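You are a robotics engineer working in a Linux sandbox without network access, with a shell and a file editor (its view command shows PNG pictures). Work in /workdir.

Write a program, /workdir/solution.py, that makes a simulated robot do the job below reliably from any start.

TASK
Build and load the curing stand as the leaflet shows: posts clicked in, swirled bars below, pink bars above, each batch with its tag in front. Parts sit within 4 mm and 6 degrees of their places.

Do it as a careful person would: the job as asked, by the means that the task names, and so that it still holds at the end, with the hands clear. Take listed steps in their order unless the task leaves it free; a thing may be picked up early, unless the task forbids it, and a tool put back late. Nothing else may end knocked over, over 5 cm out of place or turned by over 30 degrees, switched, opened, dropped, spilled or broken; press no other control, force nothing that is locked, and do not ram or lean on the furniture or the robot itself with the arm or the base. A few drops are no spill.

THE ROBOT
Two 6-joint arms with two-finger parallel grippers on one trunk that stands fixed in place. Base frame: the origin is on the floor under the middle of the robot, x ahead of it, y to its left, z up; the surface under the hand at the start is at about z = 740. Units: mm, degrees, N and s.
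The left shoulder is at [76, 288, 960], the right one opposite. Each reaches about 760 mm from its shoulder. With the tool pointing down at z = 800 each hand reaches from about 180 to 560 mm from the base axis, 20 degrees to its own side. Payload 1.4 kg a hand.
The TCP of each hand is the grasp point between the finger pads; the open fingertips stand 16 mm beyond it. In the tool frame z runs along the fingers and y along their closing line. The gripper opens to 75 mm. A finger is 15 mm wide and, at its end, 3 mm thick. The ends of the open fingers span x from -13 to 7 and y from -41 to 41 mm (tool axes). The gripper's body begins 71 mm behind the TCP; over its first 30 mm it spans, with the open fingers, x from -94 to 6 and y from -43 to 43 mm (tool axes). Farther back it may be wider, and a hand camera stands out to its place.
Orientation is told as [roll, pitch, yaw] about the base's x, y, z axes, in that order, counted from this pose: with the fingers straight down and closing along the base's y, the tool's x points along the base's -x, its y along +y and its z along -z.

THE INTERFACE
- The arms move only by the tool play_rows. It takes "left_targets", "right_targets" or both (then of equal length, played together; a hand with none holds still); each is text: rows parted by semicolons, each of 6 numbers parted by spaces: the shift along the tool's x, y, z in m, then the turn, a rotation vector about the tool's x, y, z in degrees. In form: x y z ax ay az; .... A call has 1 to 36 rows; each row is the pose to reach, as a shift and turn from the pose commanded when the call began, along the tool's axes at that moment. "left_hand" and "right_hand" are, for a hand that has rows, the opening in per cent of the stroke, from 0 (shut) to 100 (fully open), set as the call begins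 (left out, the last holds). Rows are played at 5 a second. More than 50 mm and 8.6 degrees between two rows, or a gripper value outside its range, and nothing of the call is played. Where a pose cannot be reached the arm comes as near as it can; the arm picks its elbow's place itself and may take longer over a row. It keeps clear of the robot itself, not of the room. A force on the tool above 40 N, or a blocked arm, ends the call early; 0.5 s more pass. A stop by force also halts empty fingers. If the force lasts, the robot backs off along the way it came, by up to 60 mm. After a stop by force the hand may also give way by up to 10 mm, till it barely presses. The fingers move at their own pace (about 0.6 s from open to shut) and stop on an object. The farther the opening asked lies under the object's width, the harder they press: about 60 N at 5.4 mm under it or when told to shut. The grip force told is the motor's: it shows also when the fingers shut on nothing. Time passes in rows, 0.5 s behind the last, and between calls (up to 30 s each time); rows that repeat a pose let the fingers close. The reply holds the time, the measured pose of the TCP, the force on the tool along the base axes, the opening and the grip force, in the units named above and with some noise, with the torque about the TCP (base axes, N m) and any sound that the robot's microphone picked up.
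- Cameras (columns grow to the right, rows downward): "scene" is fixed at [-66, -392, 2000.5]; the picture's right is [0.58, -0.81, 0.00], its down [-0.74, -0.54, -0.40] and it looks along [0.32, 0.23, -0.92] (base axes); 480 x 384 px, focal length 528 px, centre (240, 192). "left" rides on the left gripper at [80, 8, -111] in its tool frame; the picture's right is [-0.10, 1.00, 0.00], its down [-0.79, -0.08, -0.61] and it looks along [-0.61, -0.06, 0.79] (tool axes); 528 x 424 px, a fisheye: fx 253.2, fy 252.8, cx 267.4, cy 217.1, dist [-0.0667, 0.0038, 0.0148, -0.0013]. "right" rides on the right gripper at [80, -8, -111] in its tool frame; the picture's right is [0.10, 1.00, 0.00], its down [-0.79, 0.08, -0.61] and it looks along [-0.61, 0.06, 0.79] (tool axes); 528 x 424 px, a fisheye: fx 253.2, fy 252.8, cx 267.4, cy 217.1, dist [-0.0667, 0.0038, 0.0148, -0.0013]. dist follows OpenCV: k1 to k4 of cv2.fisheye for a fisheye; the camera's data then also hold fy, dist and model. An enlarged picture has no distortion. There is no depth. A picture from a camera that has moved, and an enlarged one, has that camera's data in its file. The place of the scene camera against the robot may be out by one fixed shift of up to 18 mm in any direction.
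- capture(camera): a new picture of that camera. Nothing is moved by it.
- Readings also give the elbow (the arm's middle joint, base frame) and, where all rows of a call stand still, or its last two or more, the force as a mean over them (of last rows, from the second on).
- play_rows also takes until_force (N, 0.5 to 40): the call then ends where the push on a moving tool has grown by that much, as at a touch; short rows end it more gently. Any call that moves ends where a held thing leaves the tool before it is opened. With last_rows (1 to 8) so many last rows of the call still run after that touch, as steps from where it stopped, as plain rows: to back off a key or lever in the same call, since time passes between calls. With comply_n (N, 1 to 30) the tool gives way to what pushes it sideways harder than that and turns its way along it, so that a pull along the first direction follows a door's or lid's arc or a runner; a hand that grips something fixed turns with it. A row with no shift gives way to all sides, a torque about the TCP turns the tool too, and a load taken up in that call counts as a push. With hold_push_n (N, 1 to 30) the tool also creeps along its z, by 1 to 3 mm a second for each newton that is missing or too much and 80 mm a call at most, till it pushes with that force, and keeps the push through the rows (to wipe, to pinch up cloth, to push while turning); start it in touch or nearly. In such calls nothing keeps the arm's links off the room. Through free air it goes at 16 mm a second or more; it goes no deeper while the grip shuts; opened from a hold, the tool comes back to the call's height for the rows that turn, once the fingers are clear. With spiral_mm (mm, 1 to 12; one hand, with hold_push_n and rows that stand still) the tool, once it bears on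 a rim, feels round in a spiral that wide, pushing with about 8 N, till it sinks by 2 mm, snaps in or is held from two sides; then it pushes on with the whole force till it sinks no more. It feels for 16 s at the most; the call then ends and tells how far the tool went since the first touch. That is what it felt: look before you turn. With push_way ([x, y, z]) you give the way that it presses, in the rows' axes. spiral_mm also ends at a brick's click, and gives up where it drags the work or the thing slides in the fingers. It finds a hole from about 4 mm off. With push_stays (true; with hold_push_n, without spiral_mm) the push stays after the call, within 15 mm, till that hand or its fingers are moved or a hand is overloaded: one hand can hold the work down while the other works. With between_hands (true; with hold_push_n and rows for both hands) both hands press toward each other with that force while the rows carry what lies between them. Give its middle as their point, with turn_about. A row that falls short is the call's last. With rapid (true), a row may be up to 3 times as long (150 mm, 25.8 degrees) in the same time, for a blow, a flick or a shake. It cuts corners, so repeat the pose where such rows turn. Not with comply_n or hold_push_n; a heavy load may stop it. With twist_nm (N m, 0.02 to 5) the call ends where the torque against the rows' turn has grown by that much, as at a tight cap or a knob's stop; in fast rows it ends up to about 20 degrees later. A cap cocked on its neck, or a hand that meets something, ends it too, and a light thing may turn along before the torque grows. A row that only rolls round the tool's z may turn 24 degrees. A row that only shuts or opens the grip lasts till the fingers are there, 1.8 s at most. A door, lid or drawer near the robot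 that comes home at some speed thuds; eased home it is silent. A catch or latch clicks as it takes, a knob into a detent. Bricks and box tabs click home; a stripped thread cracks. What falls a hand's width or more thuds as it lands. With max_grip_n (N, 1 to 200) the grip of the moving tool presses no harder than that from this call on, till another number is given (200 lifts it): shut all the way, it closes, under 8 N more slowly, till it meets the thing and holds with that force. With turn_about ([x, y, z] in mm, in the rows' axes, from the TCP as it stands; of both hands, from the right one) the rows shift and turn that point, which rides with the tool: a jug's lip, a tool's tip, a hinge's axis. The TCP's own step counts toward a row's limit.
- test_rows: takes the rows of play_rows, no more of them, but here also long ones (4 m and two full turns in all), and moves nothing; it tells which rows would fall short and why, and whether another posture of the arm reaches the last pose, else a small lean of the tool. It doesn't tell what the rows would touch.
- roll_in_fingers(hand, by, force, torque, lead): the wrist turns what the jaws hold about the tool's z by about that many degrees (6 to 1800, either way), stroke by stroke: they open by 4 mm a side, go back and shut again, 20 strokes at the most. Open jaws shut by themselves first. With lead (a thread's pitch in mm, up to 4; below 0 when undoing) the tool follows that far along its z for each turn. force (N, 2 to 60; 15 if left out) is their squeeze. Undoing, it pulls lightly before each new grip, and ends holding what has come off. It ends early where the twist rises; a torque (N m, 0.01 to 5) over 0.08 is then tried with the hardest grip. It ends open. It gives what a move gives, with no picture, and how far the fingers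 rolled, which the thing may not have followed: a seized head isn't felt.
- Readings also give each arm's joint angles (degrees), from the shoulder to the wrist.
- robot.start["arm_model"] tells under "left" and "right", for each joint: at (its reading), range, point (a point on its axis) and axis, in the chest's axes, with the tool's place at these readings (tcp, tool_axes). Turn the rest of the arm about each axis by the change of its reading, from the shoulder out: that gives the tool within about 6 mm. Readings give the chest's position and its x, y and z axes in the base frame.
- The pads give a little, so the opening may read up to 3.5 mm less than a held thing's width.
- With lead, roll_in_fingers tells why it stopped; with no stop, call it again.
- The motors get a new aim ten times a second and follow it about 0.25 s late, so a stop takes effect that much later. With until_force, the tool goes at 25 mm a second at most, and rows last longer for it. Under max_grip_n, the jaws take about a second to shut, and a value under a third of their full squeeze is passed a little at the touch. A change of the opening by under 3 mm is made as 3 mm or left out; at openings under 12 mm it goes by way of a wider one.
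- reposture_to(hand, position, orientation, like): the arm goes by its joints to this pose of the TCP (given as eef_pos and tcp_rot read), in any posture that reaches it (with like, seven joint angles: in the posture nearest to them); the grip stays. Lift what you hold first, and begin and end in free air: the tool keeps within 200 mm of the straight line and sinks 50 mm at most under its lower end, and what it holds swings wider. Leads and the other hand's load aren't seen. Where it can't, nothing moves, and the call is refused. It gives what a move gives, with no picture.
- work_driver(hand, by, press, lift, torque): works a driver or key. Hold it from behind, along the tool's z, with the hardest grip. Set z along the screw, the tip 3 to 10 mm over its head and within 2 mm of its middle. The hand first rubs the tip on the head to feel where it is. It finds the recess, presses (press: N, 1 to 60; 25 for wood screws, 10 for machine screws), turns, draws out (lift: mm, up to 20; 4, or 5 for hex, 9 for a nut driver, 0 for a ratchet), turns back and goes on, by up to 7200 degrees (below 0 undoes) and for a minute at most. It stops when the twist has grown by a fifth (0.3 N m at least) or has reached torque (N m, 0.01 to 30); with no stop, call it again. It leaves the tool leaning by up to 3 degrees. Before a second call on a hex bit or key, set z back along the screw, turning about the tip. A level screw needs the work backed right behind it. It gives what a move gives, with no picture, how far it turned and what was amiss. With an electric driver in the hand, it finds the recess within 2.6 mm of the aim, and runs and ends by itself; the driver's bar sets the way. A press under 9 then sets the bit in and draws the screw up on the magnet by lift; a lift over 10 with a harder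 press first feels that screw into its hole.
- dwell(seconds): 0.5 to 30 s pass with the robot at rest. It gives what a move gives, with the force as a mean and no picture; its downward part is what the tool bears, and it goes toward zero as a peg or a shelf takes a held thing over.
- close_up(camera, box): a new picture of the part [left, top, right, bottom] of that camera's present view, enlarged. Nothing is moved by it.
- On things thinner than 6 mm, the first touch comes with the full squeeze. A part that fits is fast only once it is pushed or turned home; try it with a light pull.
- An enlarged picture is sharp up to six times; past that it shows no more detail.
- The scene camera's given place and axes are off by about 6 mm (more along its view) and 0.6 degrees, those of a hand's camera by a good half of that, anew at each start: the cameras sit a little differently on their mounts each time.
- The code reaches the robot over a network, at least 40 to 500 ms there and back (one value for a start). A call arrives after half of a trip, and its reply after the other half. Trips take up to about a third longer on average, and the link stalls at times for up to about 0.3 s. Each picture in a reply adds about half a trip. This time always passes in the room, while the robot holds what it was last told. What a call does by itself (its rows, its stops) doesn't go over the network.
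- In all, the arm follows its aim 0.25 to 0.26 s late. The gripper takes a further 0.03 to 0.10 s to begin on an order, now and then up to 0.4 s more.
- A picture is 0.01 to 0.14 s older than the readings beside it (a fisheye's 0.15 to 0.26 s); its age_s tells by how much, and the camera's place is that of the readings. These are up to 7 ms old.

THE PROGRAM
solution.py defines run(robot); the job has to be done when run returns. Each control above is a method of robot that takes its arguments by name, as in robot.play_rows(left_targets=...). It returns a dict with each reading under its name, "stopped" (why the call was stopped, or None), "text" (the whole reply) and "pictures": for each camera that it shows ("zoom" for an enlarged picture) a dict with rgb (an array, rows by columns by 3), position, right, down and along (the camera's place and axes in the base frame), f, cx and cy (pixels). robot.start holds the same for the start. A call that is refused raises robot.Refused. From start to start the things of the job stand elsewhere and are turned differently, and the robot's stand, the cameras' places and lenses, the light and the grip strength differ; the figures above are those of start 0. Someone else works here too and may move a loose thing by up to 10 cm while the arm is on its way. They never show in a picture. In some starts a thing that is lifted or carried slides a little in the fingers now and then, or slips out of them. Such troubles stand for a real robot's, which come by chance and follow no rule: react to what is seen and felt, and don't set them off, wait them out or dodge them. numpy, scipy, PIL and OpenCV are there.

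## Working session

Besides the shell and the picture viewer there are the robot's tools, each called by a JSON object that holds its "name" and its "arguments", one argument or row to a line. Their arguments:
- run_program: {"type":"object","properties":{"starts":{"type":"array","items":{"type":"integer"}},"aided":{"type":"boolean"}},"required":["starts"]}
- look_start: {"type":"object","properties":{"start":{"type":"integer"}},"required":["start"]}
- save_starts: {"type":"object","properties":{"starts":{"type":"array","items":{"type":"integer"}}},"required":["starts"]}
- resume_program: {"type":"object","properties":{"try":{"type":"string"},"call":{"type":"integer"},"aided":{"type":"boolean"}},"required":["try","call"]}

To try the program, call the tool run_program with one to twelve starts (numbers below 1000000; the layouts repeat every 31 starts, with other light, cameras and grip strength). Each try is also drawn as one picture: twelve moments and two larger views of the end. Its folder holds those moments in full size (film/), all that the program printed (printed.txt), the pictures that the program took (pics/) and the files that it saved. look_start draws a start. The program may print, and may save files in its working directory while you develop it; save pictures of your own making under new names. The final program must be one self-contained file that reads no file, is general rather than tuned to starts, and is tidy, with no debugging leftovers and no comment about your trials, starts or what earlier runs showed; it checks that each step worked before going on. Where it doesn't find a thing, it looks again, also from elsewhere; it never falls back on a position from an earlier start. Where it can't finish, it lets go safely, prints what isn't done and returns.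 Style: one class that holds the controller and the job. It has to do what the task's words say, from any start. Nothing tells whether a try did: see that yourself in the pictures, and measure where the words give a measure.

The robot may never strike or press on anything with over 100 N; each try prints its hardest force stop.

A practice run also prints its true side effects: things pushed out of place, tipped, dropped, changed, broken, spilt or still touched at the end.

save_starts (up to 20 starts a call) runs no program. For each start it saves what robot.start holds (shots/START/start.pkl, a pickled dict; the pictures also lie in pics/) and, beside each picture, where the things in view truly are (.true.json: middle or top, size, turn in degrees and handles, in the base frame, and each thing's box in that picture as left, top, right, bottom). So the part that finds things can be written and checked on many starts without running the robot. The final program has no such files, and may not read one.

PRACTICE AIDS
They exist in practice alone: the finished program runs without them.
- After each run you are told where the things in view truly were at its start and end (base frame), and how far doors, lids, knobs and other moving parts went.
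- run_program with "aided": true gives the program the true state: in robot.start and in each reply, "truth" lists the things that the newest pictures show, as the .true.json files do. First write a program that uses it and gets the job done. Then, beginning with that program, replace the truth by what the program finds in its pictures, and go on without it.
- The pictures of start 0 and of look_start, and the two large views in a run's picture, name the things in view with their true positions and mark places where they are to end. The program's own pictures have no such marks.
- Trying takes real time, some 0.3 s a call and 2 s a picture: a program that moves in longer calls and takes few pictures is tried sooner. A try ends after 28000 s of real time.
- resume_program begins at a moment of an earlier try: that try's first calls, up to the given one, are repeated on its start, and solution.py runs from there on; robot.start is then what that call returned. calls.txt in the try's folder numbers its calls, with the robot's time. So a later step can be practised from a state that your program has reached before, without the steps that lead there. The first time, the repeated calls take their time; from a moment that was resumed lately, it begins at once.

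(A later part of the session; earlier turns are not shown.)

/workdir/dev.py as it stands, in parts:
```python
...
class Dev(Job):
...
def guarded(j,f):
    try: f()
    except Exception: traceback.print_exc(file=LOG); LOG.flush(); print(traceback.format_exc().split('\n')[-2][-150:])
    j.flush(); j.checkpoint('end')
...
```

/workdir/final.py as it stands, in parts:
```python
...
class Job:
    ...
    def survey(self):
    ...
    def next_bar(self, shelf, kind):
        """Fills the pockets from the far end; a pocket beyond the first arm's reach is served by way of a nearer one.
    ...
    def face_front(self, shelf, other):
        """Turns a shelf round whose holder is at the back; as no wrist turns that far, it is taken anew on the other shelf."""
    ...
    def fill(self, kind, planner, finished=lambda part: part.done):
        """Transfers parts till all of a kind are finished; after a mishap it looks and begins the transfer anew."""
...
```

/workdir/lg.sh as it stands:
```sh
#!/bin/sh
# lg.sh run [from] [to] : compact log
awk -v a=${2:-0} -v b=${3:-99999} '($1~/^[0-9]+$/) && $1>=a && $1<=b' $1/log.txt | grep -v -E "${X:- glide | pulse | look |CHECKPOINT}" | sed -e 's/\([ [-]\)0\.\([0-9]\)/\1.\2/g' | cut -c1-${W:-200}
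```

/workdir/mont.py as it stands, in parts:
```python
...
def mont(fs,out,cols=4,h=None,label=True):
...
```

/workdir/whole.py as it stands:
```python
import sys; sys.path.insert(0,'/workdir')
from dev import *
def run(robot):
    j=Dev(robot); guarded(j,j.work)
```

```bash
cd /workdir && cp whole.py solution.py && awk '$2>50 && $2<400' runs/078_start258/calls.txt | awk '{printf "%s:%s:%s ", $1,$2,substr($4,1,1)}' | fold -w 200; echo; ls runs/078_start258/pics | head -5; cat mont.py; grep -n "BAR_STYLE\|^STYLES\|^SEARCH\|^POCKET\|^BAR \|^BAR=\|^HOVER\|^PROOF\|^DEMANDS" -A3 parts/*.py | head -90
```

```text
14:52.0:p 15:52.1:c 16:57.6:p 17:57.7:c 18:63.8:p 19:63.9:c 20:66.9:p 21:67.0:c 22:70.1:p 23:70.2:c 24:77.8:p 25:84.9:p 26:85.0:c 27:86.5:p 28:87.8:p 29:89.0:p 30:89.2:c 31:90.6:p 32:92.1:p 33:92.2:c 
34:93.9:p 35:95.2:p 36:95.3:c 37:98.5:p 38:99.8:p 39:101.0:p 40:103.4:p 41:103.6:c 42:103.9:c 43:106.4:p 44:114.3:p 45:115.8:p 46:115.9:c 47:117.4:p 48:117.5:c 49:119.6:p 50:119.7:c 51:121.7:p 52:121.
8:c 53:123.8:p 54:123.9:c 55:125.9:p 56:126.0:c 57:127.5:p 58:128.8:p 59:130.0:p 60:130.1:c 61:132.2:p 62:132.3:c 63:134.3:p 64:134.4:c 65:136.4:p 66:136.5:c 67:138.5:p 68:138.6:c 69:140.1:p 70:140.2:
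c 71:141.7:p 72:142.9:p 73:143.1:c 74:145.1:p 75:145.3:c 76:147.2:p 77:147.4:c 78:149.3:p 79:149.5:c 80:151.0:p 81:152.2:p 82:153.4:p 83:154.7:p 84:154.8:c 85:156.9:p 86:157.0:c 87:159.0:p 88:159.1:c 
89:161.1:p 90:161.2:c 91:162.7:p 92:163.9:p 93:165.2:p 94:165.3:c 95:166.8:p 96:168.0:p 97:168.2:c 98:170.2:p 99:170.4:c 100:172.3:p 101:172.5:c 102:174.4:p 103:174.6:c 104:176.0:p 105:177.3:p 106:177
.4:c 107:179.5:p 108:179.6:c 109:181.6:p 110:181.7:c 111:183.7:p 112:183.8:c 113:185.5:p 114:186.8:p 115:188.0:p 116:188.1:c 117:190.2:p 118:190.3:c 119:192.3:p 120:192.5:c 121:194.4:p 122:194.6:c 123
:196.0:p 124:197.3:p 125:197.4:c 126:199.0:p 127:200.2:p 128:200.4:c 129:202.5:p 130:202.6:c 131:204.6:p 132:204.8:c 133:206.7:p 134:206.9:c 135:208.4:p 136:209.6:p 137:210.9:p 138:212.1:p 139:213.4:p
 140:213.5:c 141:215.0:p 142:216.3:p 143:216.4:c 144:218.5:p 145:218.6:c 146:220.6:p 147:220.8:c 148:222.8:p 149:222.9:c 150:224.4:p 151:225.7:p 152:225.8:c 153:228.0:p 154:228.1:c 155:230.1:p 156:230
.2:c 157:232.2:p 158:232.3:c 159:233.9:p 160:235.2:p 161:235.3:c 162:237.4:p 163:237.6:c 164:239.6:p 165:239.7:c 166:241.7:p 167:241.8:c 168:243.4:p 169:243.5:c 170:245.7:p 171:245.8:c 172:247.8:p 173
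:247.9:c 174:249.9:p 175:250.0:c 176:251.5:p 177:251.7:c 178:253.8:p 179:253.9:c 180:255.9:p 181:256.0:c 182:258.0:p 183:258.1:c 184:259.7:p 185:260.9:p 186:261.0:c 187:263.2:p 188:263.3:c 189:265.3:p
 190:265.4:c 191:267.4:p 192:267.5:c 193:268.0:c 194:270.1:p 195:270.2:c 196:272.2:p 197:272.3:c 198:274.3:p 199:274.5:c 200:276.0:p 201:277.3:p 202:278.5:p 203:278.7:c 204:280.8:p 205:280.9:c 206:282
.9:p 207:283.1:c 208:285.0:p 209:286.7:p 210:286.8:c 211:289.3:p 212:292.7:p 213:292.9:c 214:299.6:p 215:299.8:c 216:301.2:p 217:301.4:c 218:304.6:p 219:305.8:p 220:307.0:p 221:308.3:p 222:309.5:p 223
:311.7:p 224:311.9:c 225:312.1:c 226:314.1:p 227:322.0:p 228:323.2:p 229:323.3:c 230:324.8:p 231:326.0:p 232:327.3:p 233:328.5:p 234:329.8:p 235:329.9:c 236:331.4:p 237:332.6:p 238:332.7:c 239:334.8:p
 240:334.9:c 241:336.7:p 242:336.8:c 243:339.5:p 244:342.5:p 245:342.6:c 246:349.5:p 247:350.7:p 248:358.6:p 249:360.7:p 250:360.8:c 251:362.3:p 252:366.1:p 253:367.4:p 254:370.2:p 255:370.4:c 256:370
.6:c 257:373.2:p 258:381.1:p 259:383.3:p 260:383.5:c 261:385.1:p 262:386.3:p 263:387.5:p 264:388.8:p 265:388.9:c 266:390.4:p 267:391.6:p 268:391.8:c 269:393.3:p 270:393.4:c 271:395.5:p 272:395.6:c 273
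:397.4:p 274:397.6:c 275:398.9:p 
000_left.json
000_left.png
000_right.json
000_right.png
000_scene.json
import cv2, numpy as np, glob, sys
def mont(fs,out,cols=4,h=None,label=True):
    ims=[cv2.imread(f) if isinstance(f,str) else f for f in fs]
    H=h or max(i.shape[0] for i in ims)
    ims=[cv2.resize(i,(int(i.shape[1]*H/i.shape[0]),H),interpolation=cv2.INTER_CUBIC if H>i.shape[0] else cv2.INTER_AREA) for i in ims]
    W=max(i.shape[1] for i in ims)
    rows=(len(ims)+cols-1)//cols
    o=np.zeros((rows*H,min(cols,len(ims))*W,3),np.uint8)
    for k,i in enumerate(ims):
        i=i.copy()
        if label and isinstance(fs[k],str): cv2.putText(i,fs[k].split('/')[-1][:-4],(4,16),0,0.5,(0,255,255),1)
        o[k//cols*H:k//cols*H+H,k%cols*W:k%cols*W+i.shape[1]]=i
    cv2.imwrite(out,o)
if __name__=='__main__':
    out=sys.argv[1]; cols=int(sys.argv[2]); h=int(sys.argv[3])
    mont(sys.argv[4:],out,cols,h or None)
parts/b_models.py:10:POCKETS = 48.0 * (np.arange(6) - 2.5)
parts/b_models.py-11-HOLES = [(44.0 * i, 156.0 * j) for i in (1, -1) for j in (1, -1)]
parts/b_models.py-12-SLOT_X, SLOT_FLOOR = -65.5, 5.0
parts/b_models.py-13-# Bars, tags and the rack have their origin in the middle; half sizes:
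--
parts/c_seeing.py:26:BAR_STYLE = Bag(width=28, weight=1.3, height=13, force=30, clear=42, depth=9, foot=BAR[2], room=4,
parts/c_seeing.py-27-                slack=np.array([0.9, 0.7, 2.5, 1.5, 1.2, 0.6]), spread=np.array([2.5, 2.5, 0.75, 0.25, 0.25, 2]),
parts/c_seeing.py-28-                play=np.array([2, 0.4, 3, 0.4, 2.5, 0.4]), ahead=(1.6, 1.1), stride=(2.0, 1.2, 1.2), narrow=False)
parts/c_seeing.py-29-TAG_STYLE = Bag(width=50, weight=0, height=13, force=15, clear=34, depth=12, foot=TAG[2], room=2.5,
--
parts/c_seeing.py:37:FLAT_STYLE = Bag(**{**vars(BAR_STYLE), 'width': 60, 'height': 8, 'clear': 45, 'foot': BAR[1]})
parts/c_seeing.py:38:TALL_STYLE = Bag(**{**vars(BAR_STYLE), 'height': 24, 'clear': 45, 'foot': BAR[0]})
parts/c_seeing.py-39-SHELF_STYLE = Bag(width=16, weight=2.0, height=14, force=200, clear=30, depth=PEG_UP, foot=0, room=1.5,
parts/c_seeing.py-40-                  slack=np.array([0.45, 0.45, 2.5, 0.6, 1.2, 0.2]), spread=None,
parts/c_seeing.py-41-                  play=np.array([2, 0.5, 2.5, 1, 2.5, 0.5]), ahead=0, stride=(0.6, 0.8, 0.25), narrow=False)
--
parts/c_seeing.py:46:STYLES = {**{posture + soap: style for soap in SOAPS for posture, style in zip(POSTURES, (BAR_STYLE, FLAT_STYLE, TALL_STYLE))},
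parts/c_seeing.py-47-          **{posture + tag: style for tag in TAGS for posture, style in zip(POSTURES, (TAG_STYLE, FLAT_TAG_STYLE))},
parts/c_seeing.py-48-          'post': POST_STYLE, 'bottom shelf': SHELF_STYLE, 'green shelf': SHELF_STYLE}
parts/c_seeing.py-49-# The share of its outline that has to be borne out for a part to count as seen.
parts/c_seeing.py:50:PROOF = {'swirled bar': 0.7, 'pink bar': 0.66, 'swirl tag': 0.7, 'rose tag': 0.66, 'post': 0.55,
parts/c_seeing.py-51-         'bottom shelf': 0.66, 'green shelf': 0.66}
parts/c_seeing.py-52-PARTS = {'swirled bar': 6, 'swirl tag': 1, 'post': 4, 'green shelf': 1, 'pink bar': 6, 'rose tag': 1}
parts/c_seeing.py-53-BATCH = dict(zip(SIDE, SOAPS))
--
parts/c_seeing.py:55:DEMANDS = ((8, 8, 0), (5, 5, 0), (5, 2.5, 0), (4, 4, 1), (6, 2, 0), (6, 2, 1), (2.5, 2.5, 0), (2, 2, 1), (2, 2, 2),
parts/c_seeing.py-56-           (0.5, 0.5, 0), (0.5, 0.5, 1), (0.5, 0.5, 2))
parts/c_seeing.py-57-OPENINGS = np.array([8, 10, 13, 16, 20, 24])            # beyond a part's width
parts/c_seeing.py-58-GRASP_SLACK = np.array([1.0, 1.0, 2.0, 1.5, 1.5, 1.2])
--
parts/c_seeing.py:61:SEARCH = np.array([(0, 0, 0), (1, 0, 0), (-1, 0, 0), (0, 0, 1), (0, 0, -1), (2, 0, 0), (-2, 0, 0), (0, 1, 0), (0, -1, 0),
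parts/c_seeing.py-62-                   (1, -1, 1), (-1, 1, -1), (1, 1, -1), (-1, -1, 1)])
parts/c_seeing.py-63-CAGE = 7.0              # an opening within which a tag is free but cannot topple
parts/c_seeing.py:64:HOVER = 4.0             # height over a seat's mouth at which a part is lined up
parts/c_seeing.py-65-
parts/c_seeing.py-66-
parts/c_seeing.py-67-class Trouble(Exception):
```

```bash
cd /workdir && ls runs/078_start258/pics | grep png | sed -n 1,130p | tr '\n' ' '; sed -n 1,60p parts/b_models.py
```

```text
000_left.png 000_right.png 000_scene.png 005_left.png 008_left.png 011_left.png 013_left.png 016_left.png 020_right.png 023_right.png 026_right.png 028_right.png 031_right.png 036_right.png 040_right.png 044_right.png 047_right.png 053_right.png 054_zoom.png 060_right.png 062_right.png 064_right.png 067_right.png 069_right.png 071_right.png 076_right.png 078_right.png 080_right.png 083_right.png 085_right.png 087_right.png 090_right.png 093_right.png 095_right.png 097_right.png 103_right.png 105_right.png 107_right.png 109_right.png 114_right.png 117_right.png 119_right.png 122_right.png 124_right.png 127_right.png 129_right.png 132_right.png 134_right.png 138_right.png 140_right.png 143_right.png 145_right.png 148_right.png 151_right.png 154_right.png 156_right.png 158_right.png 165_right.png 168_right.png 170_right.png 172_right.png 174_right.png 178_right.png 180_right.png 182_right.png 184_right.png 187_right.png 189_right.png 192_right.png 194_right.png 196_right.png 198_right.png 200_right.png 202_right.png 205_right.png 207_right.png 209_right.png 211_right.png 214_right.png 216_right.png 219_right.png 221_right.png 222_right.png 224_right.png 226_right.png 228_right.png 232_right.png 235_right.png 237_right.png 240_right.png 243_right.png 246_right.png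 248_right.png 255_right.png 256_zoom.png 261_right.png 267_right.png 270_right.png 272_right.png 274_right.png 278_right.png 284_left.png 289_left.png 290_zoom.png 295_left.png 300_left.png 303_left.png 305_left.png 307_left.png 309_left.png 313_left.png 315_left.png 320_left.png 321_zoom.png 325_left.png 330_left.png 333_left.png 335_left.png 337_left.png 340_left.png 343_left.png 350_left.png 351_zoom.png 355_left.png 358_left.png 360_left.png 362_left.png 365_left.png 367_left.png 371_left.png 
# ---------------------------------------------------------------- shapes of the parts

# Weights under which an outline is a step down from inside to outside: for red, green, blue and for a step of any colour.
WOOD, DARK_WOOD, PINK = (1.2, 0.3, -1.0, 0), (1.0, -0.9, -0.6, 0), (1.0, -2.0, 1.0, 0.35)
BRIGHT, DARK, ANY = (0.4, 0.4, 0.2, 0), (-0.4, -0.4, -0.2, 0), (0, 0, 0, 1.0)

# A shelf's origin is under the middle of its frame; y runs along it and the tag holder is at -x.
SHELF_TOP, POCKET_FLOOR = 17.0, 8.0
POCKETS = 48.0 * (np.arange(6) - 2.5)
HOLES = [(44.0 * i, 156.0 * j) for i in (1, -1) for j in (1, -1)]
SLOT_X, SLOT_FLOOR = -65.5, 5.0
# Bars, tags and the rack have their origin in the middle; half sizes:
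BAR, TAG, RACK = np.array([41.5, 14.0, 30.0]), np.array([1.5, 25.0, 18.0]), np.array([20.0, 170.0, 9.0])
RACK_POSTS, RACK_TAGS = (-75.0, -25.0, 25.0, 75.0), (-135.0, 135.0)
# A post's origin is the middle of its lower shoulder.
POST_RADIUS, POST_BODY, PEG_RADIUS, TIP_RADIUS, PEG_UP, PEG_DOWN = 8.0, 86.0, 4.0, 3.4, 23.5, 11.0


def inside(points, T, boxes, grow=0.0):
    """Which points lie in one of the boxes of a body at T."""
    local = apply(inv(T), points)[:, None]
    return ((local > boxes[:, 0] - grow) & (local < boxes[:, 1] + grow)).all(2).any(1)


def solids(bodies):
    """The boxes of bodies, each given as (pose, boxes), by their middles, axes and half sizes."""
    rows = [(apply(T, (low + high) / 2), T[:3, :3], (high - low) / 2) for T, boxes in bodies for low, high in boxes]
    return tuple(map(np.array, zip(*rows)))


def gap(points, obstacles, enough=20.0):
    """How far the points stay from the solids; below zero inside one."""
    middles, axes, halves = obstacles
    span = np.einsum('nij,nj->ni', np.abs(axes), halves) + enough
    near = ((middles + span > points.min(0)) & (middles - span < points.max(0))).all(1)
    if not near.any():
        return enough
    points = points[points[:, 2] < (middles + span)[near, 2].max()]
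    beyond = np.abs((points - middles[near, None]) @ axes[near]) - halves[near, None]
    return np.maximum(np.maximum(beyond[..., 0], beyond[..., 1]), beyond[..., 2]).min(initial=enough)


def lattice(low, high, step):
    axes = [np.linspace(a, b, int(np.ceil((b - a) / step)) + 1) for a, b in zip(low, high)]
    return np.stack(np.meshgrid(*axes, indexing='ij'), -1).reshape(-1, 3)


def skin(low, high, step):
    points = lattice(low, high, step)
    return points[(np.isclose(points, low) | np.isclose(points, high)).any(1)]


def line(a, b, outward, colour, step=4.0):
    """Outline samples, a row each: point, tangent, outward direction, colour weights."""
    a, b = np.array(a, float), np.array(b, float)
    n = max(1, round(np.linalg.norm(b - a) / step))
    points = a + ((np.arange(n) + 0.5) / n)[:, None] * (b - a)
    return np.c_[points, np.tile(np.r_[unit(b - a), outward, colour], (n, 1))]
```

```bash
cd /workdir && cat > solution.py <<'EOF'
import sys; sys.path.insert(0,'/workdir')
from dev import *
def run(robot):
    j=Dev(robot)
    def go():
        j.survey(); b=j.bottom
        j.face_front(b,j.green); j.face_front(j.green,b)
        j.fill('swirled bar', lambda: j.next_bar(b,'swirled bar'), lambda p: sum(q.done for q in j.parts if q.kind=='swirled bar')>=1)
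    guarded(j,go)
EOF
```

```text
(no output)
```

{"name": "run_program", "arguments": {
  "starts": [258,227,196,289]
}}

```text
start 258: the program ran to its end; ended at 258 s after 162 calls; force stops 0; side effects: none; picture: runs/079_start258/film.png
truly, at the start (base frame, mm): bottom slatted shelf middle [409.0, -64.0, 748.0], turned -91.0 degrees; green-ended shelf middle [257.0, -63.0, 748.0], turned -90.0 degrees; swirled soap bar middle [215.0, 218.0, 770.0], turned -94.0 degrees; swirled soap bar middle [272.0, 199.0, 770.0], turned -86.0 degrees; swirled soap bar middle [322.0, 215.0, 770.0], turned -94.0 degrees; swirled soap bar middle [398.0, 168.0, 770.0], turned -97.0 degrees; swirled soap bar middle [454.0, 184.0, 770.0], turned -86.0 degrees; swirled soap bar middle [522.0, 218.0, 770.0], turned -103.0 degrees; batch tag middle [527.0, 63.0, 764.0], turned -87.0 degrees; rose clay soap bar middle [204.0, -304.0, 770.0], turned -80.0 degrees; rose clay soap bar middle [282.0, -354.0, 770.0], turned -93.0 degrees; rose clay soap bar middle [335.0, -329.0, 770.0], turned -93.0 degrees; rose clay soap bar middle [399.0, -309.0, 770.0], turned -98.0 degrees; rose clay soap bar middle [462.0, -358.0, 770.0], turned -93.0 degrees; rose clay soap bar middle [568.0, -310.0, 770.0], turned -91.0 degrees; batch tag middle [541.0, -207.0, 764.0], turned -87.0 degrees
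truly, at the end (base frame, mm): bottom slatted shelf middle [409.0, -64.0, 748.0], turned -91.0 degrees; green-ended shelf middle [257.0, -63.0, 748.0], turned -90.0 degrees; swirled soap bar middle [414.0, -185.0, 782.0], turned 179.0 degrees; swirled soap bar middle [272.0, 199.0, 770.0], turned -86.0 degrees; swirled soap bar middle [322.0, 215.0, 770.0], turned -94.0 degrees; swirled soap bar middle [398.0, 168.0, 770.0], turned -97.0 degrees; swirled soap bar middle [454.0, 184.0, 770.0], turned -86.0 degrees; swirled soap bar middle [522.0, 218.0, 770.0], turned -103.0 degrees; batch tag middle [527.0, 63.0, 764.0], turned -87.0 degrees; rose clay soap bar middle [204.0, -304.0, 770.0], turned -80.0 degrees; rose clay soap bar middle [282.0, -354.0, 770.0], turned -93.0 degrees; rose clay soap bar middle [335.0, -329.0, 770.0], turned -93.0 degrees; rose clay soap bar middle [399.0, -309.0, 770.0], turned -98.0 degrees; rose clay soap bar middle [462.0, -358.0, 770.0], turned -93.0 degrees; rose clay soap bar middle [568.0, -310.0, 770.0], turned -91.0 degrees; batch tag middle [541.0, -207.0, 764.0], turned -87.0 degrees

start 227: the program ran to its end; ended at 126 s after 55 calls; force stops 0; side effects: none; picture: runs/079_start227/film.png
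truly, at the start (base frame, mm): bottom slatted shelf middle [409.0, -64.0, 748.0], turned -91.0 degrees; green-ended shelf middle [257.0, -63.0, 748.0], turned -90.0 degrees; swirled soap bar middle [215.0, 218.0, 770.0], turned -94.0 degrees; swirled soap bar middle [272.0, 199.0, 770.0], turned -86.0 degrees; swirled soap bar middle [322.0, 215.0, 770.0], turned -94.0 degrees; swirled soap bar middle [398.0, 168.0, 770.0], turned -97.0 degrees; swirled soap bar middle [454.0, 184.0, 770.0], turned -86.0 degrees; swirled soap bar middle [522.0, 218.0, 770.0], turned -103.0 degrees; batch tag middle [527.0, 63.0, 764.0], turned -87.0 degrees; rose clay soap bar middle [204.0, -304.0, 770.0], turned -80.0 degrees; rose clay soap bar middle [282.0, -354.0, 770.0], turned -93.0 degrees; rose clay soap bar middle [335.0, -329.0, 770.0], turned -93.0 degrees; rose clay soap bar middle [399.0, -309.0, 770.0], turned -98.0 degrees; rose clay soap bar middle [462.0, -358.0, 770.0], turned -93.0 degrees; rose clay soap bar middle [568.0, -310.0, 770.0], turned -91.0 degrees; batch tag middle [541.0, -207.0, 764.0], turned -87.0 degrees
truly, at the end (base frame, mm): bottom slatted shelf middle [409.0, -64.0, 748.0], turned -91.0 degrees; green-ended shelf middle [257.0, -63.0, 748.0], turned -90.0 degrees; swirled soap bar middle [414.0, -185.0, 778.0], turned 180.0 degrees; swirled soap bar middle [272.0, 199.0, 770.0], turned -86.0 degrees; swirled soap bar middle [322.0, 215.0, 770.0], turned -94.0 degrees; swirled soap bar middle [398.0, 168.0, 770.0], turned -97.0 degrees; swirled soap bar middle [454.0, 184.0, 770.0], turned -86.0 degrees; swirled soap bar middle [522.0, 218.0, 770.0], turned -103.0 degrees; batch tag middle [527.0, 63.0, 764.0], turned -87.0 degrees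; rose clay soap bar middle [204.0, -304.0, 770.0], turned -80.0 degrees; rose clay soap bar middle [282.0, -354.0, 770.0], turned -93.0 degrees; rose clay soap bar middle [335.0, -329.0, 770.0], turned -93.0 degrees; rose clay soap bar middle [399.0, -309.0, 770.0], turned -98.0 degrees; rose clay soap bar middle [462.0, -358.0, 770.0], turned -93.0 degrees; rose clay soap bar middle [568.0, -310.0, 770.0], turned -91.0 degrees; batch tag middle [541.0, -207.0, 764.0], turned -87.0 degrees

start 196: the program ran to its end; ended at 164 s after 71 calls; force stops 0; side effects: none; picture: runs/079_start196/film.png
truly, at the start (base frame, mm): bottom slatted shelf middle [409.0, -64.0, 748.0], turned -91.0 degrees; green-ended shelf middle [257.0, -63.0, 748.0], turned -90.0 degrees; swirled soap bar middle [215.0, 218.0, 770.0], turned -94.0 degrees; swirled soap bar middle [272.0, 199.0, 770.0], turned -86.0 degrees; swirled soap bar middle [322.0, 215.0, 770.0], turned -94.0 degrees; swirled soap bar middle [398.0, 168.0, 770.0], turned -97.0 degrees; swirled soap bar middle [454.0, 184.0, 770.0], turned -86.0 degrees; swirled soap bar middle [522.0, 218.0, 770.0], turned -103.0 degrees; batch tag middle [527.0, 63.0, 764.0], turned -87.0 degrees; rose clay soap bar middle [204.0, -304.0, 770.0], turned -80.0 degrees; rose clay soap bar middle [282.0, -354.0, 770.0], turned -93.0 degrees; rose clay soap bar middle [335.0, -329.0, 770.0], turned -93.0 degrees; rose clay soap bar middle [399.0, -309.0, 770.0], turned -98.0 degrees; rose clay soap bar middle [462.0, -358.0, 770.0], turned -93.0 degrees; rose clay soap bar middle [568.0, -310.0, 770.0], turned -91.0 degrees; batch tag middle [541.0, -207.0, 764.0], turned -87.0 degrees
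truly, at the end (base frame, mm): bottom slatted shelf middle [409.0, -64.0, 748.0], turned -91.0 degrees; green-ended shelf middle [257.0, -63.0, 748.0], turned -90.0 degrees; swirled soap bar middle [415.0, -186.0, 778.0], turned 179.0 degrees; swirled soap bar middle [272.0, 199.0, 770.0], turned -86.0 degrees; swirled soap bar middle [322.0, 215.0, 770.0], turned -94.0 degrees; swirled soap bar middle [398.0, 168.0, 770.0], turned -97.0 degrees; swirled soap bar middle [454.0, 184.0, 770.0], turned -86.0 degrees; swirled soap bar middle [522.0, 218.0, 770.0], turned -103.0 degrees; batch tag middle [527.0, 63.0, 764.0], turned -87.0 degrees; rose clay soap bar middle [204.0, -304.0, 770.0], turned -80.0 degrees; rose clay soap bar middle [282.0, -354.0, 770.0], turned -93.0 degrees; rose clay soap bar middle [335.0, -329.0, 770.0], turned -93.0 degrees; rose clay soap bar middle [399.0, -309.0, 770.0], turned -98.0 degrees; rose clay soap bar middle [462.0, -358.0, 770.0], turned -93.0 degrees; rose clay soap bar middle [568.0, -310.0, 770.0], turned -91.0 degrees; batch tag middle [541.0, -207.0, 764.0], turned -87.0 degrees

start 289: the program ran to its end; ended at 130 s after 55 calls; force stops 0; side effects: none; picture: runs/079_start289/film.png
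truly, at the start (base frame, mm): bottom slatted shelf middle [409.0, -64.0, 748.0], turned -91.0 degrees; green-ended shelf middle [257.0, -63.0, 748.0], turned -90.0 degrees; swirled soap bar middle [215.0, 218.0, 770.0], turned -94.0 degrees; swirled soap bar middle [272.0, 199.0, 770.0], turned -86.0 degrees; swirled soap bar middle [322.0, 215.0, 770.0], turned -94.0 degrees; swirled soap bar middle [398.0, 168.0, 770.0], turned -97.0 degrees; swirled soap bar middle [454.0, 184.0, 770.0], turned -86.0 degrees; swirled soap bar middle [522.0, 218.0, 770.0], turned -103.0 degrees; batch tag middle [527.0, 63.0, 764.0], turned -87.0 degrees; rose clay soap bar middle [204.0, -304.0, 770.0], turned -80.0 degrees; rose clay soap bar middle [282.0, -354.0, 770.0], turned -93.0 degrees; rose clay soap bar middle [335.0, -329.0, 770.0], turned -93.0 degrees; rose clay soap bar middle [399.0, -309.0, 770.0], turned -98.0 degrees; rose clay soap bar middle [462.0, -358.0, 770.0], turned -93.0 degrees; rose clay soap bar middle [568.0, -310.0, 770.0], turned -91.0 degrees; batch tag middle [541.0, -207.0, 764.0], turned -87.0 degrees
truly, at the end (base frame, mm): bottom slatted shelf middle [409.0, -64.0, 748.0], turned -91.0 degrees; green-ended shelf middle [257.0, -63.0, 748.0], turned -90.0 degrees; swirled soap bar middle [215.0, 218.0, 770.0], turned -94.0 degrees; swirled soap bar middle [417.0, -185.0, 778.0], turned 179.0 degrees; swirled soap bar middle [322.0, 215.0, 770.0], turned -94.0 degrees; swirled soap bar middle [398.0, 168.0, 770.0], turned -97.0 degrees; swirled soap bar middle [454.0, 184.0, 770.0], turned -86.0 degrees; swirled soap bar middle [522.0, 218.0, 770.0], turned -103.0 degrees; batch tag middle [527.0, 63.0, 764.0], turned -87.0 degrees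; rose clay soap bar middle [204.0, -304.0, 770.0], turned -80.0 degrees; rose clay soap bar middle [282.0, -354.0, 770.0], turned -93.0 degrees; rose clay soap bar middle [335.0, -329.0, 770.0], turned -93.0 degrees; rose clay soap bar middle [399.0, -309.0, 770.0], turned -98.0 degrees; rose clay soap bar middle [462.0, -358.0, 770.0], turned -93.0 degrees; rose clay soap bar middle [568.0, -310.0, 770.0], turned -91.0 degrees; batch tag middle [541.0, -207.0, 764.0], turned -87.0 degrees
```

```bash
cd /workdir && X=" glide | pulse |CHECKPOINT" W=170 sh lg.sh runs/079_start258 24 170 | head -190
```

```text
26 86 look right [203.7 205.5 822.5] jump [.68 -3.8 -5.3 -1.16 -.09 -.22] s0.81
26 86 follow swirled bar 10 [-1.61 .70 .18 .34 .08 .13] .89
26 86 follow swirled bar 7 [-.58 -1.10 .91 .10 .22 .20] .89
27 88 trim right 3.4y* .6z [-.17 .86 -1.78 -.12 .04 .20] st [.20 .15 .00 -.10 -.01 .05]
28 88 look right [203.5 211.9 826.1] jump [-.50 .41 -1.12 -.16 -.13 -.00] s0.98
28 88 follow swirled bar 10 [.15 -.10 .09 .23 .14 .33] .86
28 88 poise [-.98 1.40 -2.99 -.52 -.22 -.15]
28 88 trim right 1.0z [-1.00 1.44 -2.93 -.50 -.20 -.16] st [.20 .15 .00 -.10 -.01 .05]
30 92 trim right 1.0y .9r [.16 -.29 .40 -1.41 -.50 -.05] st [.20 .15 .00 -.18 -.10 -.03]
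30 92 at grasp [.29 -.12 .62 -1.41 -.53 -.02]
31 94 closed 27.80 26.30
32 94 look right [205.5 215.2 793.3] jump [-.11 .51 .93 .10 .05 .09] s0.83
33 94 foot -3.56 -5.94
37 106 look right [405.4 -181.2 822.8] jump [.84 2.44 2.79 .94 -.56 .35] b0.98 g1.00 r1.00
37 106 grip swirled bar [-2.84 .31 -13.5 -.20 .65 .08] .89
37 106 miss [-.04 -3.9 2.52 -.62 -.14 -.37]
42 113 trim right 5.5y* 2.1x 1.9x 1.2y 1.3y .7z [-.92 .32 -1.83 -.14 .06 .29] st [.19 .25 .04 .06 .02 -.02]
43 113 look right [406.3 -185.1 823.1] jump [.63 -1.49 -.41 -.05 -.00 -.38] b1.00 g1.00 r1.00
43 113 grip swirled bar [.21 .21 -.27 -.03 -.02 -.25] .92
43 113 miss [-1.08 1.20 2.55 .22 -.13 .40]
46 117 trim right 1.7y* 1.1y 1.1y .9y [-.14 .14 -.93 .25 .02 .17] st [.19 .27 .04 .21 -.05 -.04]
47 117 look right [406.2 -183.7 824.4] jump [-.06 -.27 -.23 -.01 .03 -.09] b1.00 g1.00 r1.00
47 117 grip swirled bar [-.14 .04 .12 -.09 .02 -.05] .89
47 117 miss [-.06 -.53 1.00 -.14 -.07 -.12]
49 119 grip swirled bar [.02 .25 -.09 .16 .07 -.24] .89
49 119 in [.29 .83 -2.65 .23 .42 -.10] seen [.79 .83 -1.91 .26 .26 -.14] [-4.8 -1.60 2.10]
51 121 grip swirled bar [-.02 -.03 -.01 .04 .07 -.10] .90
51 121 in [.27 1.10 -2.76 .27 .49 -.20] seen [.87 .88 -1.99 .30 .34 -.23] [-3.2 -.20 3.1]
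53 124 look right [406.2 -183.5 824.0] jump [-.05 -.28 -.48 -.04 .04 -.00] b1.00 g1.00 r1.00
53 124 grip swirled bar [.10 -.17 -.04 .03 -.05 -.03] .90
53 124 miss [1.30 -1.68 1.71 -.36 -.21 .23]
54 125 trim right 2.4y .8z [-1.37 -.41 -2.11 .08 .11 -.03] st [.19 .27 .04 .23 .05 -.14]
55 125 look right [406.8 -184.2 824.1] jump [-.03 .55 .44 .06 -.04 .07] b1.00 g1.00 r1.00
55 125 grip swirled bar [-.02 -.01 .01 .01 .01 -.04] .90
55 125 miss [.65 -.79 1.46 -.13 -.06 -.02]
57 128 grip swirled bar [-.08 -.01 .03 -.05 .16 -.06] .90
57 128 in [1.59 -.10 -2.58 -.02 .42 -.07] seen [1.84 .03 -1.97 .05 .29 -.05] [-4.4 -1.80 3.3]
59 130 grip swirled bar [.01 -.02 -.06 .01 .17 -.02] .92
59 130 in [1.70 .17 -2.84 -.02 .59 -.08] seen [2.02 .06 -2.22 .06 .47 -.06] [-4.9 -1.00 4.2]
61 132 look right [407.6 -183.9 825.2] jump [-.26 .06 -.55 -.03 .06 .00] b1.00 g1.00 r1.00
61 132 grip swirled bar [.00 -.04 .01 -.04 .06 .03] .89
61 132 miss [-3.5 -.84 .47 -.11 -.22 .01]
63 135 trim right 3.9x* 2.2y 1.0y [.03 .54 .55 .20 .22 .02] st [.19 .17 -.05 .25 -.05 -.14]
64 135 look right [404.3 -184.6 826.8] jump [.12 -.52 .59 .03 -.07 -.00] b1.00 g1.00 r1.00
64 135 grip swirled bar [-.03 -.05 .03 -.09 .00 .02] .88
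64 135 miss [.69 .19 -1.32 -.13 -.13 -.04]
66 137 grip swirled bar [.05 .00 -.06 -.00 .03 .03] .87
66 137 in [-2.33 -1.06 -2.87 -.06 .87 .13] seen [-1.80 -.86 -2.31 -.04 .71 .07] [-5.3 -1.90 3.0]
68 139 grip swirled bar [.02 -.13 -.04 -.14 .13 .07] .88
68 139 in [-2.21 -1.09 -3.1 -.20 1.00 .20] seen [-1.65 -.95 -2.46 -.19 .84 .14] [-4.3 -2.40 3.4]
70 142 look right [404.0 -184.7 824.6] jump [-.11 -.10 -.57 -.01 .01 -.04] b0.99 g1.00 r1.00
70 142 grip swirled bar [-.08 .03 .04 -.12 .10 -.03] .90
70 142 miss [2.40 .73 1.23 .21 -.76 1.08]
74 147 trim right 2.7x* 1.9y 1.4x 1.5x .9y [-.22 .58 -.36 -.02 .17 -.01] st [.19 .20 -.05 -.07 -.12 -.15]
75 147 look right [406.2 -183.6 825.9] jump [.25 -.13 .48 .00 -.04 -.03] b1.00 g1.00 r1.00
75 147 grip swirled bar [-.01 -.02 .03 -.06 -.02 .04] .89
75 147 miss [.30 -.30 -.32 .09 -.11 -.01]
77 149 grip swirled bar [-.02 -.11 .01 -.12 .08 .03] .91
77 149 in [.21 -.31 -2.87 -.41 .68 1.21] seen [.54 .10 -2.36 -.38 .61 1.23] [-4.5 -2.20 2.90]
79 151 grip swirled bar [.05 -.14 -.01 -.19 .03 .07] .91
79 151 in [.26 -.26 -2.98 -.60 .71 1.28] seen [.69 .02 -2.44 -.56 .64 1.30] [-2.20 -1.90 3.4]
81 154 look right [405.9 -183.7 824.2] jump [-.14 -.21 -.41 -.04 .02 .02] b1.00 g1.00 r1.00
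81 154 grip swirled bar [-.10 -.13 .05 -.20 .09 .17] .92
81 154 miss [-.12 .56 1.54 .75 -.50 -2.66]
84 158 trim right 4.4w 2.1y 1.2x .7z [.02 .19 -1.78 -.28 .50 .03] st [.19 .20 -.05 .00 -.24 -.23]
85 158 look right [406.3 -183.0 824.3] jump [.30 .22 .44 .00 -.05 -.02] b1.00 g1.00 r1.00
85 158 grip swirled bar [.15 -.24 -.11 -.17 -.00 .14] .88
85 158 miss [-.74 -.12 1.38 .45 -.45 -.15]
87 160 grip swirled bar [.14 -.01 -.13 -.06 .01 .10] .85
87 160 in [1.14 .22 -3.3 -.67 .76 -.97] seen [1.49 .40 -2.57 -.60 .64 -.95] [-5.4 -2.50 3.9]
89 162 grip swirled bar [.07 -.02 -.09 -.02 .14 .07] .84
89 162 in [1.30 .40 -3.6 -.69 .90 -.80] seen [1.73 .45 -2.84 -.61 .78 -.87] [-4.3 -2.20 3.7]
91 164 look right [406.8 -182.6 824.8] jump [-.18 -.12 -.34 -.01 .05 .01] b1.00 g1.00 r1.00
91 164 grip swirled bar [-.16 .00 .12 -.05 .11 -.04] .86
91 164 miss [2.15 -.73 1.10 .55 -.64 .92]
92 166 trim right 2.4x .6r [-.41 .84 -.83 -.84 .34 -.03] st [.19 .20 -.05 .02 -.24 -.27]
93 166 look right [408.4 -182.8 825.2] jump [-.01 .15 .17 .07 -.06 .02] b1.00 g1.00 r1.00
93 166 grip swirled bar [-.07 .09 .09 -.01 -.03 .09] .87
93 166 miss [.41 -.36 .54 .78 -.18 -.10]
95 169 grip swirled bar [.04 .05 -.10 .02 .15 -.06] .85
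95 169 in [2.87 .54 -3.6 -.87 .74 .14] seen [3.5 .50 -2.75 -.86 .64 .09] [-5.0 -2.00 3.2]
97 171 grip swirled bar [.02 -.02 -.03 .03 .05 .04] .86
97 171 in [2.98 .31 -3.7 -.84 .79 .08] seen [3.6 .51 -2.79 -.85 .68 .12] [-5.1 -2.20 3.1]
99 173 look right [409.3 -182.7 826.6] jump [-.23 .35 -.34 -.10 .02 .05] b1.00 g1.00 r1.00
99 173 grip swirled bar [.04 -.00 -.00 .02 -.02 .13] .86
99 173 miss [-7.5 -.37 -.92 .67 -.08 -.22]
101 176 trim right 8.3x* 2.8x* .4y [.17 .26 -.16 -.01 .17 -.03] st [.17 .10 -.15 .07 -.22 -.27]
102 176 look right [401.3 -183.3 826.3] jump [-.12 .53 .69 -.01 -.01 .16] b0.99 g1.00 r1.00
102 176 grip swirled bar [-.14 .11 .11 -.04 .05 .03] .89
102 176 miss [.64 -.78 -.68 .03 -.20 -.16]
104 178 grip swirled bar [.15 -.10 -.24 .00 .25 -.07] .87
104 178 in [-4.1 .55 -2.95 -.27 1.05 .19] seen [-3.6 .28 -2.59 -.19 .90 .08] [-6.2 -2.50 3.1]
106 180 grip swirled bar [-.04 -.04 -.05 -.02 .44 -.04] .85
106 180 in [-3.6 .84 -3.4 -.38 1.49 .11] seen [-3.1 .34 -3.0 -.28 1.43 .03] [-3.2 -1.20 2.60]
107 183 down [.45 -.84 2.79 -.39 .22 .01] [.40 1.30 5.5]
108 185 down [.63 .53 2.17 -.12 .22 .12] [.20 -.10 10.0]
109 185 grip swirled bar [-.08 -.12 -1.06 -.01 4.7 .16] .84
109 185 seen [.95 .34 2.16 -.14 4.7 .28]
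111 187 look right [403.2 -184.3 828.3] jump [-.48 -.49 -.95 -.04 .05 -.08] b0.99 g1.00 r1.00
111 187 grip swirled bar [.11 .12 -.18 .11 .11 .01] .83
111 187 miss [3.4 2.48 -1.02 .36 -5.9 -.23]
113 190 look right [399.4 -183.7 830.9] jump [.26 -.74 .35 .01 .12 -.08] b0.99 g1.00 r1.00
113 190 grip swirled bar [.00 -.06 .01 .00 -.00 .11] .84
113 190 miss [2.89 2.27 -4.2 .09 -.73 -.22]
116 194 trim right 3.2y* 2.2y 1.8y .8y [.10 .97 -.24 -.38 -.17 -.02] st [.07 .10 -.25 .04 -.21 -.23]
117 194 look right [399.5 -180.0 826.6] jump [.20 1.43 .39 .10 -.12 .19] b0.98 g1.00 r1.00
117 194 grip swirled bar [-.03 .04 .02 -.00 -.02 .23] .84
117 194 miss [-.58 -2.31 -.21 .30 .38 -.44]
121 200 trim right 3.3y* 1.6x 1.3x 1.2x .5y [-.14 -.38 -.25 -.02 .01 .07] st [.04 .10 -.25 .31 -.15 -.23]
122 200 look right [399.6 -183.9 826.2] jump [.46 -.85 -.01 -.06 -.03 -.17] b0.97 g1.00 r1.00
122 200 grip swirled bar [.03 .06 -.05 .09 .01 -.04] .83
122 200 miss [-.40 1.71 .34 .00 -.05 .22]
123 202 trim right 2.4y .6y [-.22 -.14 -.33 .45 .24 .00] st [.04 .10 -.25 .31 -.21 -.16]
124 202 look right [399.1 -182.4 826.1] jump [.05 -.16 -.05 -.02 -.04 -.03] b0.98 g1.00 r1.00
124 202 grip swirled bar [-.06 .02 .04 -.00 .01 .07] .81
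124 202 miss [.31 -.37 .37 -.44 -.21 -.08]
126 204 grip swirled bar [-.05 .08 .06 .03 -.02 .04] .84
126 204 in [-3.7 .29 -4.0 .18 .70 .06] seen [-3.2 .57 -3.6 .26 .67 .11] [-2.60 -1.10 2.20]
127 206 down [-1.25 -.18 3.5 .07 .01 .02] [-.70 -1.00 5.3]
128 208 down [1.55 -.28 1.14 -.04 -.57 -.22] [-2.00 -1.00 8.0]
129 208 grip swirled bar [.11 -.09 -1.06 .10 5.6 .11] .80
129 208 seen [2.15 .14 1.29 .21 5.0 -.03]
132 214 look right [400.7 -183.7 857.3] jump [-.90 .57 -.24 -.01 .03 .12] b0.99 g1.00 r1.00
132 214 result swirled bar [-7.3 1.42 .29 -.09 -.49 .07] .89
132 214 TROUBLE the swirled bar sits badly
134 218 look right [400.0 -183.7 902.3] jump [-.41 .18 .13 -.07 .02 -.06] b1.00 r1.00
134 218 plan swirled bar 10 right turn 0 0 tilt 10.00 lean 0 at [.00 .00 13.0] open 52 spare 8 [12.0 20.0] J3 104.27
136 223 look right [395.2 -181.0 839.8] jump [-.09 .55 .61 .06 -.09 -.01] b1.00 g1.00 r1.00
136 223 follow swirled bar 10 [-1.07 .14 1.06 .02 -.05 -.20] .85
139 227 trim right 1.3x 1.9x* 1.3x .9x [-1.35 -.05 -.37 -.38 .41 .14] st [.08 .10 -.24 .01 -.17 -.16]
141 231 trim right 2.0x .9y [.65 .86 .37 -.11 -.53 .19] st [.08 .10 -.24 -.09 -.13 -.16]
141 231 at grasp [.63 .82 .32 -.11 -.53 .20]
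142 234 closed 27.80 26.60
143 234 look right [395.1 -182.4 796.7] jump [1.18 -.57 -.85 .05 -.09 -.05] b0.99 g1.00 r1.00
146 238 look right [403.5 -181.6 816.8] jump [-.53 .47 .38 -.01 -.11 .06] b1.00 g1.00 r1.00
146 238 grip swirled bar [-.40 -.18 .35 -.00 .15 .22] .90
146 238 miss [6.5 -.39 -8.0 -.05 .07 -.07]
152 246 trim right 7.3x* 2.0y* 1.5x 1.3x 3.0x* 1.8y .5x [.37 -.07 -.12 .15 -.08 .09] st [.03 -.07 -.17 -.09 -.05 -.23]
153 246 look right [407.0 -184.3 808.6] jump [.69 -1.09 -.15 .06 .00 -.11] b1.00 g1.00 r1.00
153 246 grip swirled bar [-.00 .02 -.00 .06 .01 -.06] .90
153 246 miss [-1.20 1.17 .32 -.30 -.01 .10]
154 248 trim right 1.7y .5r [-.06 -.86 -.02 .80 .31 -.10] st [.03 -.07 -.17 -.11 -.15 -.23]
155 248 look right [405.7 -183.2 808.6] jump [-.18 .44 -.23 -.00 .07 .08] b1.00 g1.00 r1.00
155 248 grip swirled bar [.01 -.11 -.02 .06 .00 .04] .89
155 248 miss [.38 -.45 .30 -.84 -.35 -.06]
157 250 grip swirled bar [.08 .05 -.04 -.06 -.05 -.03] .87
157 250 in [-2.04 -.93 -7.3 .47 1.39 -.02] seen [-1.83 -.55 -6.8 .46 1.33 -.01] [-3.3 -1.20 1.10]
158 252 down [-.07 -.35 .85 .27 -.00 -.04] [6.8 1.50 -1.00]
159 252 grip swirled bar [.02 .07 -.00 .05 -.06 .02] .90
159 252 seen [.06 -1.43 .36 .41 .06 -.14]
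162 258 look right [402.5 -185.4 837.1] jump [-.36 -.03 -.17 .04 .10 -.03] b0.99 g1.00 r1.00
162 258 result swirled bar [-.34 -1.08 .27 -.02 -.19 -.35] .92
```

```bash
cd /workdir && R=runs/079_start258 && python3 - <<'EOF'
import cv2,numpy as np
from mont import mont
R='runs/079_start258/'
ims=[]
for n in (32,37,51,132,159,162):
    im=cv2.imread(R+'o%04d.jpg'%n)[130:700,230:900].copy(); cv2.putText(im,str(n),(5,20),0,.7,(0,255,255),2); ims.append(im)
mont(ims,'v/m.jpg',3,540)
EOF
sed -n 60,200p parts/b_models.py
```

```text
def arc(centre, radius, angles, sense, colour):
    out = np.c_[np.cos(np.radians(angles)), np.sin(np.radians(angles)), 0 * angles]
    return np.c_[centre + radius * out, np.cross([0, 0, 1], out), sense * out, np.tile(colour, (len(out), 1))]


def shelf_outline(green):
    top, rows = SHELF_TOP, []
    for s in (-1, 1):
        rows += [line((57, 2 * s, top), (57, 168 * s, top), (1, 0, 0), WOOD),
                 line((-57, 36 * s, top), (-57, 168 * s, top), (-1, 0, 0), WOOD),
                 line((-72, 33 * s, top), (-59, 33 * s, top), (0, s, 0), WOOD),
                 line((-74, 0, top), (-74, 31 * s, top), (-1, 0, 0), WOOD),
                 line((SLOT_X + 2.15 * s, -24, top), (SLOT_X + 2.15 * s, 24, top), (-s, 0, 0), WOOD)]
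        for a, b in ((-54, -34), (34, 54)) if green else ((-54, 54),):
            rows.append(line((a, 170 * s, top), (b, 170 * s, top), (0, s, 0), WOOD))
        if not green:
            rows.append(line((-41, 136 * s, top), (41, 136 * s, top), (0, -s, 0), WOOD))
        for y in POCKETS:
            rows.append(line((44 * s, y - 13, top), (44 * s, y + 13, top), (-s, 0, 0), WOOD))
            rows += [line((23 * s + 6 * t, y - 10, 8), (23 * s + 6 * t, y + 10, 8), (t, 0, 0), WOOD) for t in (-1, 1)]
        for k, (a, b) in product(range(-2, 3), ((-41, -33), (-12, 12), (33, 41))):
            rows.append(line((a, 48 * k + 8 * s, 16.7), (b, 48 * k + 8 * s, 16.7), (0, s, 0), WOOD))
    rows += [arc((x, y, top), 4.8 if green else 4.4, np.arange(0.0, 360, 20), -1, WOOD) for x, y in HOLES]
    return np.vstack(rows)


def box_outline(half, eye, colour, crease, step, inset):
    """The edges of a box that show from eye, inset for their rounding; a crease steps down from the top to the side."""
    rows = []
    for along, si, sj in product(range(3), (-1, 1), (-1, 1)):
        i, j = [k for k in range(3) if k != along]
        ni, nj, t = si * np.eye(3)[i], sj * np.eye(3)[j], np.eye(3)[along]
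        middle = (ni + nj) * (half - inset)
        facing = unit(eye - middle) @ np.c_[ni, nj]
        spacing = step / max(np.linalg.norm(np.cross(t, unit(eye - middle))), 0.15)
        ends = middle - t * max(half[along] - 2, 0.5), middle + t * max(half[along] - 2, 0.5)
        if facing.min() < 0 < facing.max():
            rows.append(line(*ends, ni + nj, colour, spacing))
        elif facing.min() > 0.1 and crease is not None and j == 2:
            rows.append(line(*ends, ni - nj, crease, spacing))
    return np.vstack(rows)


def post_outline(eye):
    """Both shoulders, the sides, the flat end of the lower peg and the round end of the upper one."""
    toward, ball = np.degrees(np.arctan2(eye[1], eye[0])), np.array([0, 0, POST_BODY + PEG_UP - TIP_RADIUS])
    front = toward + np.arange(-60.0, 61, 10)
    rows = [arc((0, 0, 0), POST_RADIUS, front, 1, ANY), arc((0, 0, -PEG_DOWN), PEG_RADIUS, front, 1, ANY)]
    sides = (POST_RADIUS, 2, POST_BODY - 2), (PEG_RADIUS, -PEG_DOWN, -PEG_DOWN + 5), (TIP_RADIUS, POST_BODY + 6, ball[2])
    for s in (-1, 1):
        rows.append(arc((0, 0, POST_BODY), POST_RADIUS, toward + s * np.arange(130.0, 149, 3), 1, DARK))
        for radius, a, b in sides:
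            out = rz(toward + s * np.degrees(np.arccos(min(1.0, radius / np.hypot(*eye[:2])))))[:, 0]
            rows.append(line(radius * out + [0, 0, a], radius * out + [0, 0, b], out, ANY, 2.5))
    facing = rz(toward) @ ry(np.degrees(np.arccos(unit(eye - ball)[2])))
    return np.vstack(rows + [placed(pose(ball, facing), arc(0, TIP_RADIUS, np.arange(120.0, 241, 7.5), 1, DARK))])


def finger_outline(opening):
    rows, y = [], opening / 2
    for s in (-1, 1):
        rows += [line((6.0, s * (y + 2.45), 12), (6.3, s * (y + 6.5), -12), (0, s, 0), DARK, 1.5),
                 line((7.0, s * (y + 9.5), -22), (7.0, s * (y + 17.9), -42), (0, s, 0), DARK, 2),
                 line((-14.6, s * y, 6), (-30.4, s * y, -18), (0, -s, 0), DARK, 1.5),
                 line((4.4, s * (y + 0.7), 16), (4.4, s * (y + 2.0), 16), (0, 0, 1), DARK, 0.25)]
    return np.vstack(rows)


def hand_boxes(opening):
    """The gripper and its camera as boxes (low corner, high corner) in the tool frame."""
    steps = ((16, 0, -16, 4.5), (0, -16, -28, 7), (-16, -38, -45, 16), (-38, -50, -65, 22), (-50, -70, -94, 22))
    boxes = [((back, min(s * opening / 2, s * (opening / 2 + thick)), rear),
              (7, max(s * opening / 2, s * (opening / 2 + thick)), front))
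             for front, rear, back, thick in steps for s in (-1, 1)]
    return np.array(boxes + [((-94, -45, -220), (7, 45, -60))], float)


@lru_cache(maxsize=64)
def hand_points(opening):
    """Points on the skin of the gripper, its camera and the wrist, in the tool frame."""
    points = [skin((-94, -45, -100), (7, 45, -66), 15), skin((-80, -36, -230), (-8, 36, -110), 40),
              skin((66, -24, -130), (98, 24, -101), 13), skin((10, -15, -140), (60, 15, -110), 15)]
    for z, s in product((16, 8, 0, -10, -20, -30, -40, -50, -58), (-1, 1)):
        back = np.interp(-z, (-16, 38, 53, 58), (-9, -45, -70, -94))
        thick = np.interp(-z, (-16, 14, 50), (2.5, 6.8, 24.5))
        points += [lattice((back, s * y, z), (4.5 if z > 12 else 7, s * y, z), 10) for y in (opening / 2, opening / 2 + thick)]
    return np.vstack(points)


PAD = np.array([-5.0, 0.0, 6.0])        # the middle of the finger pads in the tool frame
TIPS = np.array([(4.5, 0, 16), (-9, 0, 16)]) - PAD      # the corners of the fingertips, seen from there
# The trunk and the shoulders, which the arms keep out of by their readings.
TRUNK_FRONT = 165.0
TRUNK = np.array([((-300, -440, 0), (TRUNK_FRONT, 440, 857))], float)
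SHOULDERS = np.array([((-50, 230, 856), (126, 370, 1060)), ((-50, -370, 856), (126, -230, 1060))], float)
ROBOT = solids([(np.eye(4), TRUNK), (np.eye(4), SHOULDERS)])
SHELF_BOXES = np.array(
    [((50.5 * s - 6.5, -136, 0), (50.5 * s + 6.5, 136, 17)) for s in (-1, 1)]
    + [((-57, 153 * s - 17, 0), (57, 153 * s + 17, 17)) for s in (-1, 1)]
    + [((23 * s - 6, -136, 0), (23 * s + 6, 136, 8)) for s in (-1, 1)]
    + [((-44, 48 * k - 8, 8), (44, 48 * k + 8, 16.7)) for k in range(-2, 3)] + [((-74, -33, 0), (-57, 33, 17))], float)
SHELF_OUTLINE = {'bottom shelf': shelf_outline(False), 'green shelf': shelf_outline(True)}
SOAPS, TAGS = ('swirled bar', 'pink bar'), ('swirl tag', 'rose tag')
# A fallen bar or tag is a kind of its own, with z upward and y between the faces by which it can be taken.
# A flat tag has its top edge at +x.
POSTURES = {'': BAR, 'flat ': BAR[[0, 2, 1]], 'tall ': BAR[[2, 1, 0]]}
BOXES = {'bottom shelf': SHELF_BOXES, 'green shelf': SHELF_BOXES, 'rack': np.array([(-RACK, RACK)]),
         **{posture + soap: np.array([(-half, half)]) for soap in SOAPS for posture, half in POSTURES.items()},
         **{posture + tag: np.array([(-half, half)]) for tag in TAGS for posture, half in (('', TAG), ('flat ', TAG[::-1]))},
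         'post': np.array([((-7, -7, 0), (7, 7, POST_BODY)), ((-3, -3, -PEG_DOWN), (3, 3, POST_BODY + PEG_UP))], float)}
# For finding a way a post counts as thick up to its tip, so that it cannot slip between the hand's points.
HULLS = {**BOXES, 'post': np.array([((-7.5, -7.5, 0), (7.5, 7.5, POST_BODY + PEG_UP))])}


def plain(kind):
    """A kind without its posture."""
    return ' '.join(kind.split()[-2:])


def sunk(kind, T):
    """How far the lowest corner of a bar or a tag at T would lie under the table's top."""
    return TABLE - T[2, 3] + np.abs(T[2, :3]) @ BOXES[kind][0, 1]


def over_shelf(shelf, T):
    return (np.abs(apply(inv(shelf), T[:3, 3])[:2]) < (57, 170)).all()


def intrusion(points, berth):
    """How far ahead points at the trunk's front have to go to keep a berth from it."""
    x, y, z = points.T
    near = (x > TRUNK_FRONT - 7) & (np.abs(y) < 445) & (z < 866)
    return TRUNK_FRONT + berth - x[near].min(initial=TRUNK_FRONT + berth)


def outline(kind, eye, enlarged=False):
    """The outline samples of a part as seen from eye, both in its own frame; a tag's crease shows only when enlarged."""
    if kind in SHELF_OUTLINE:
        return SHELF_OUTLINE[kind]
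```

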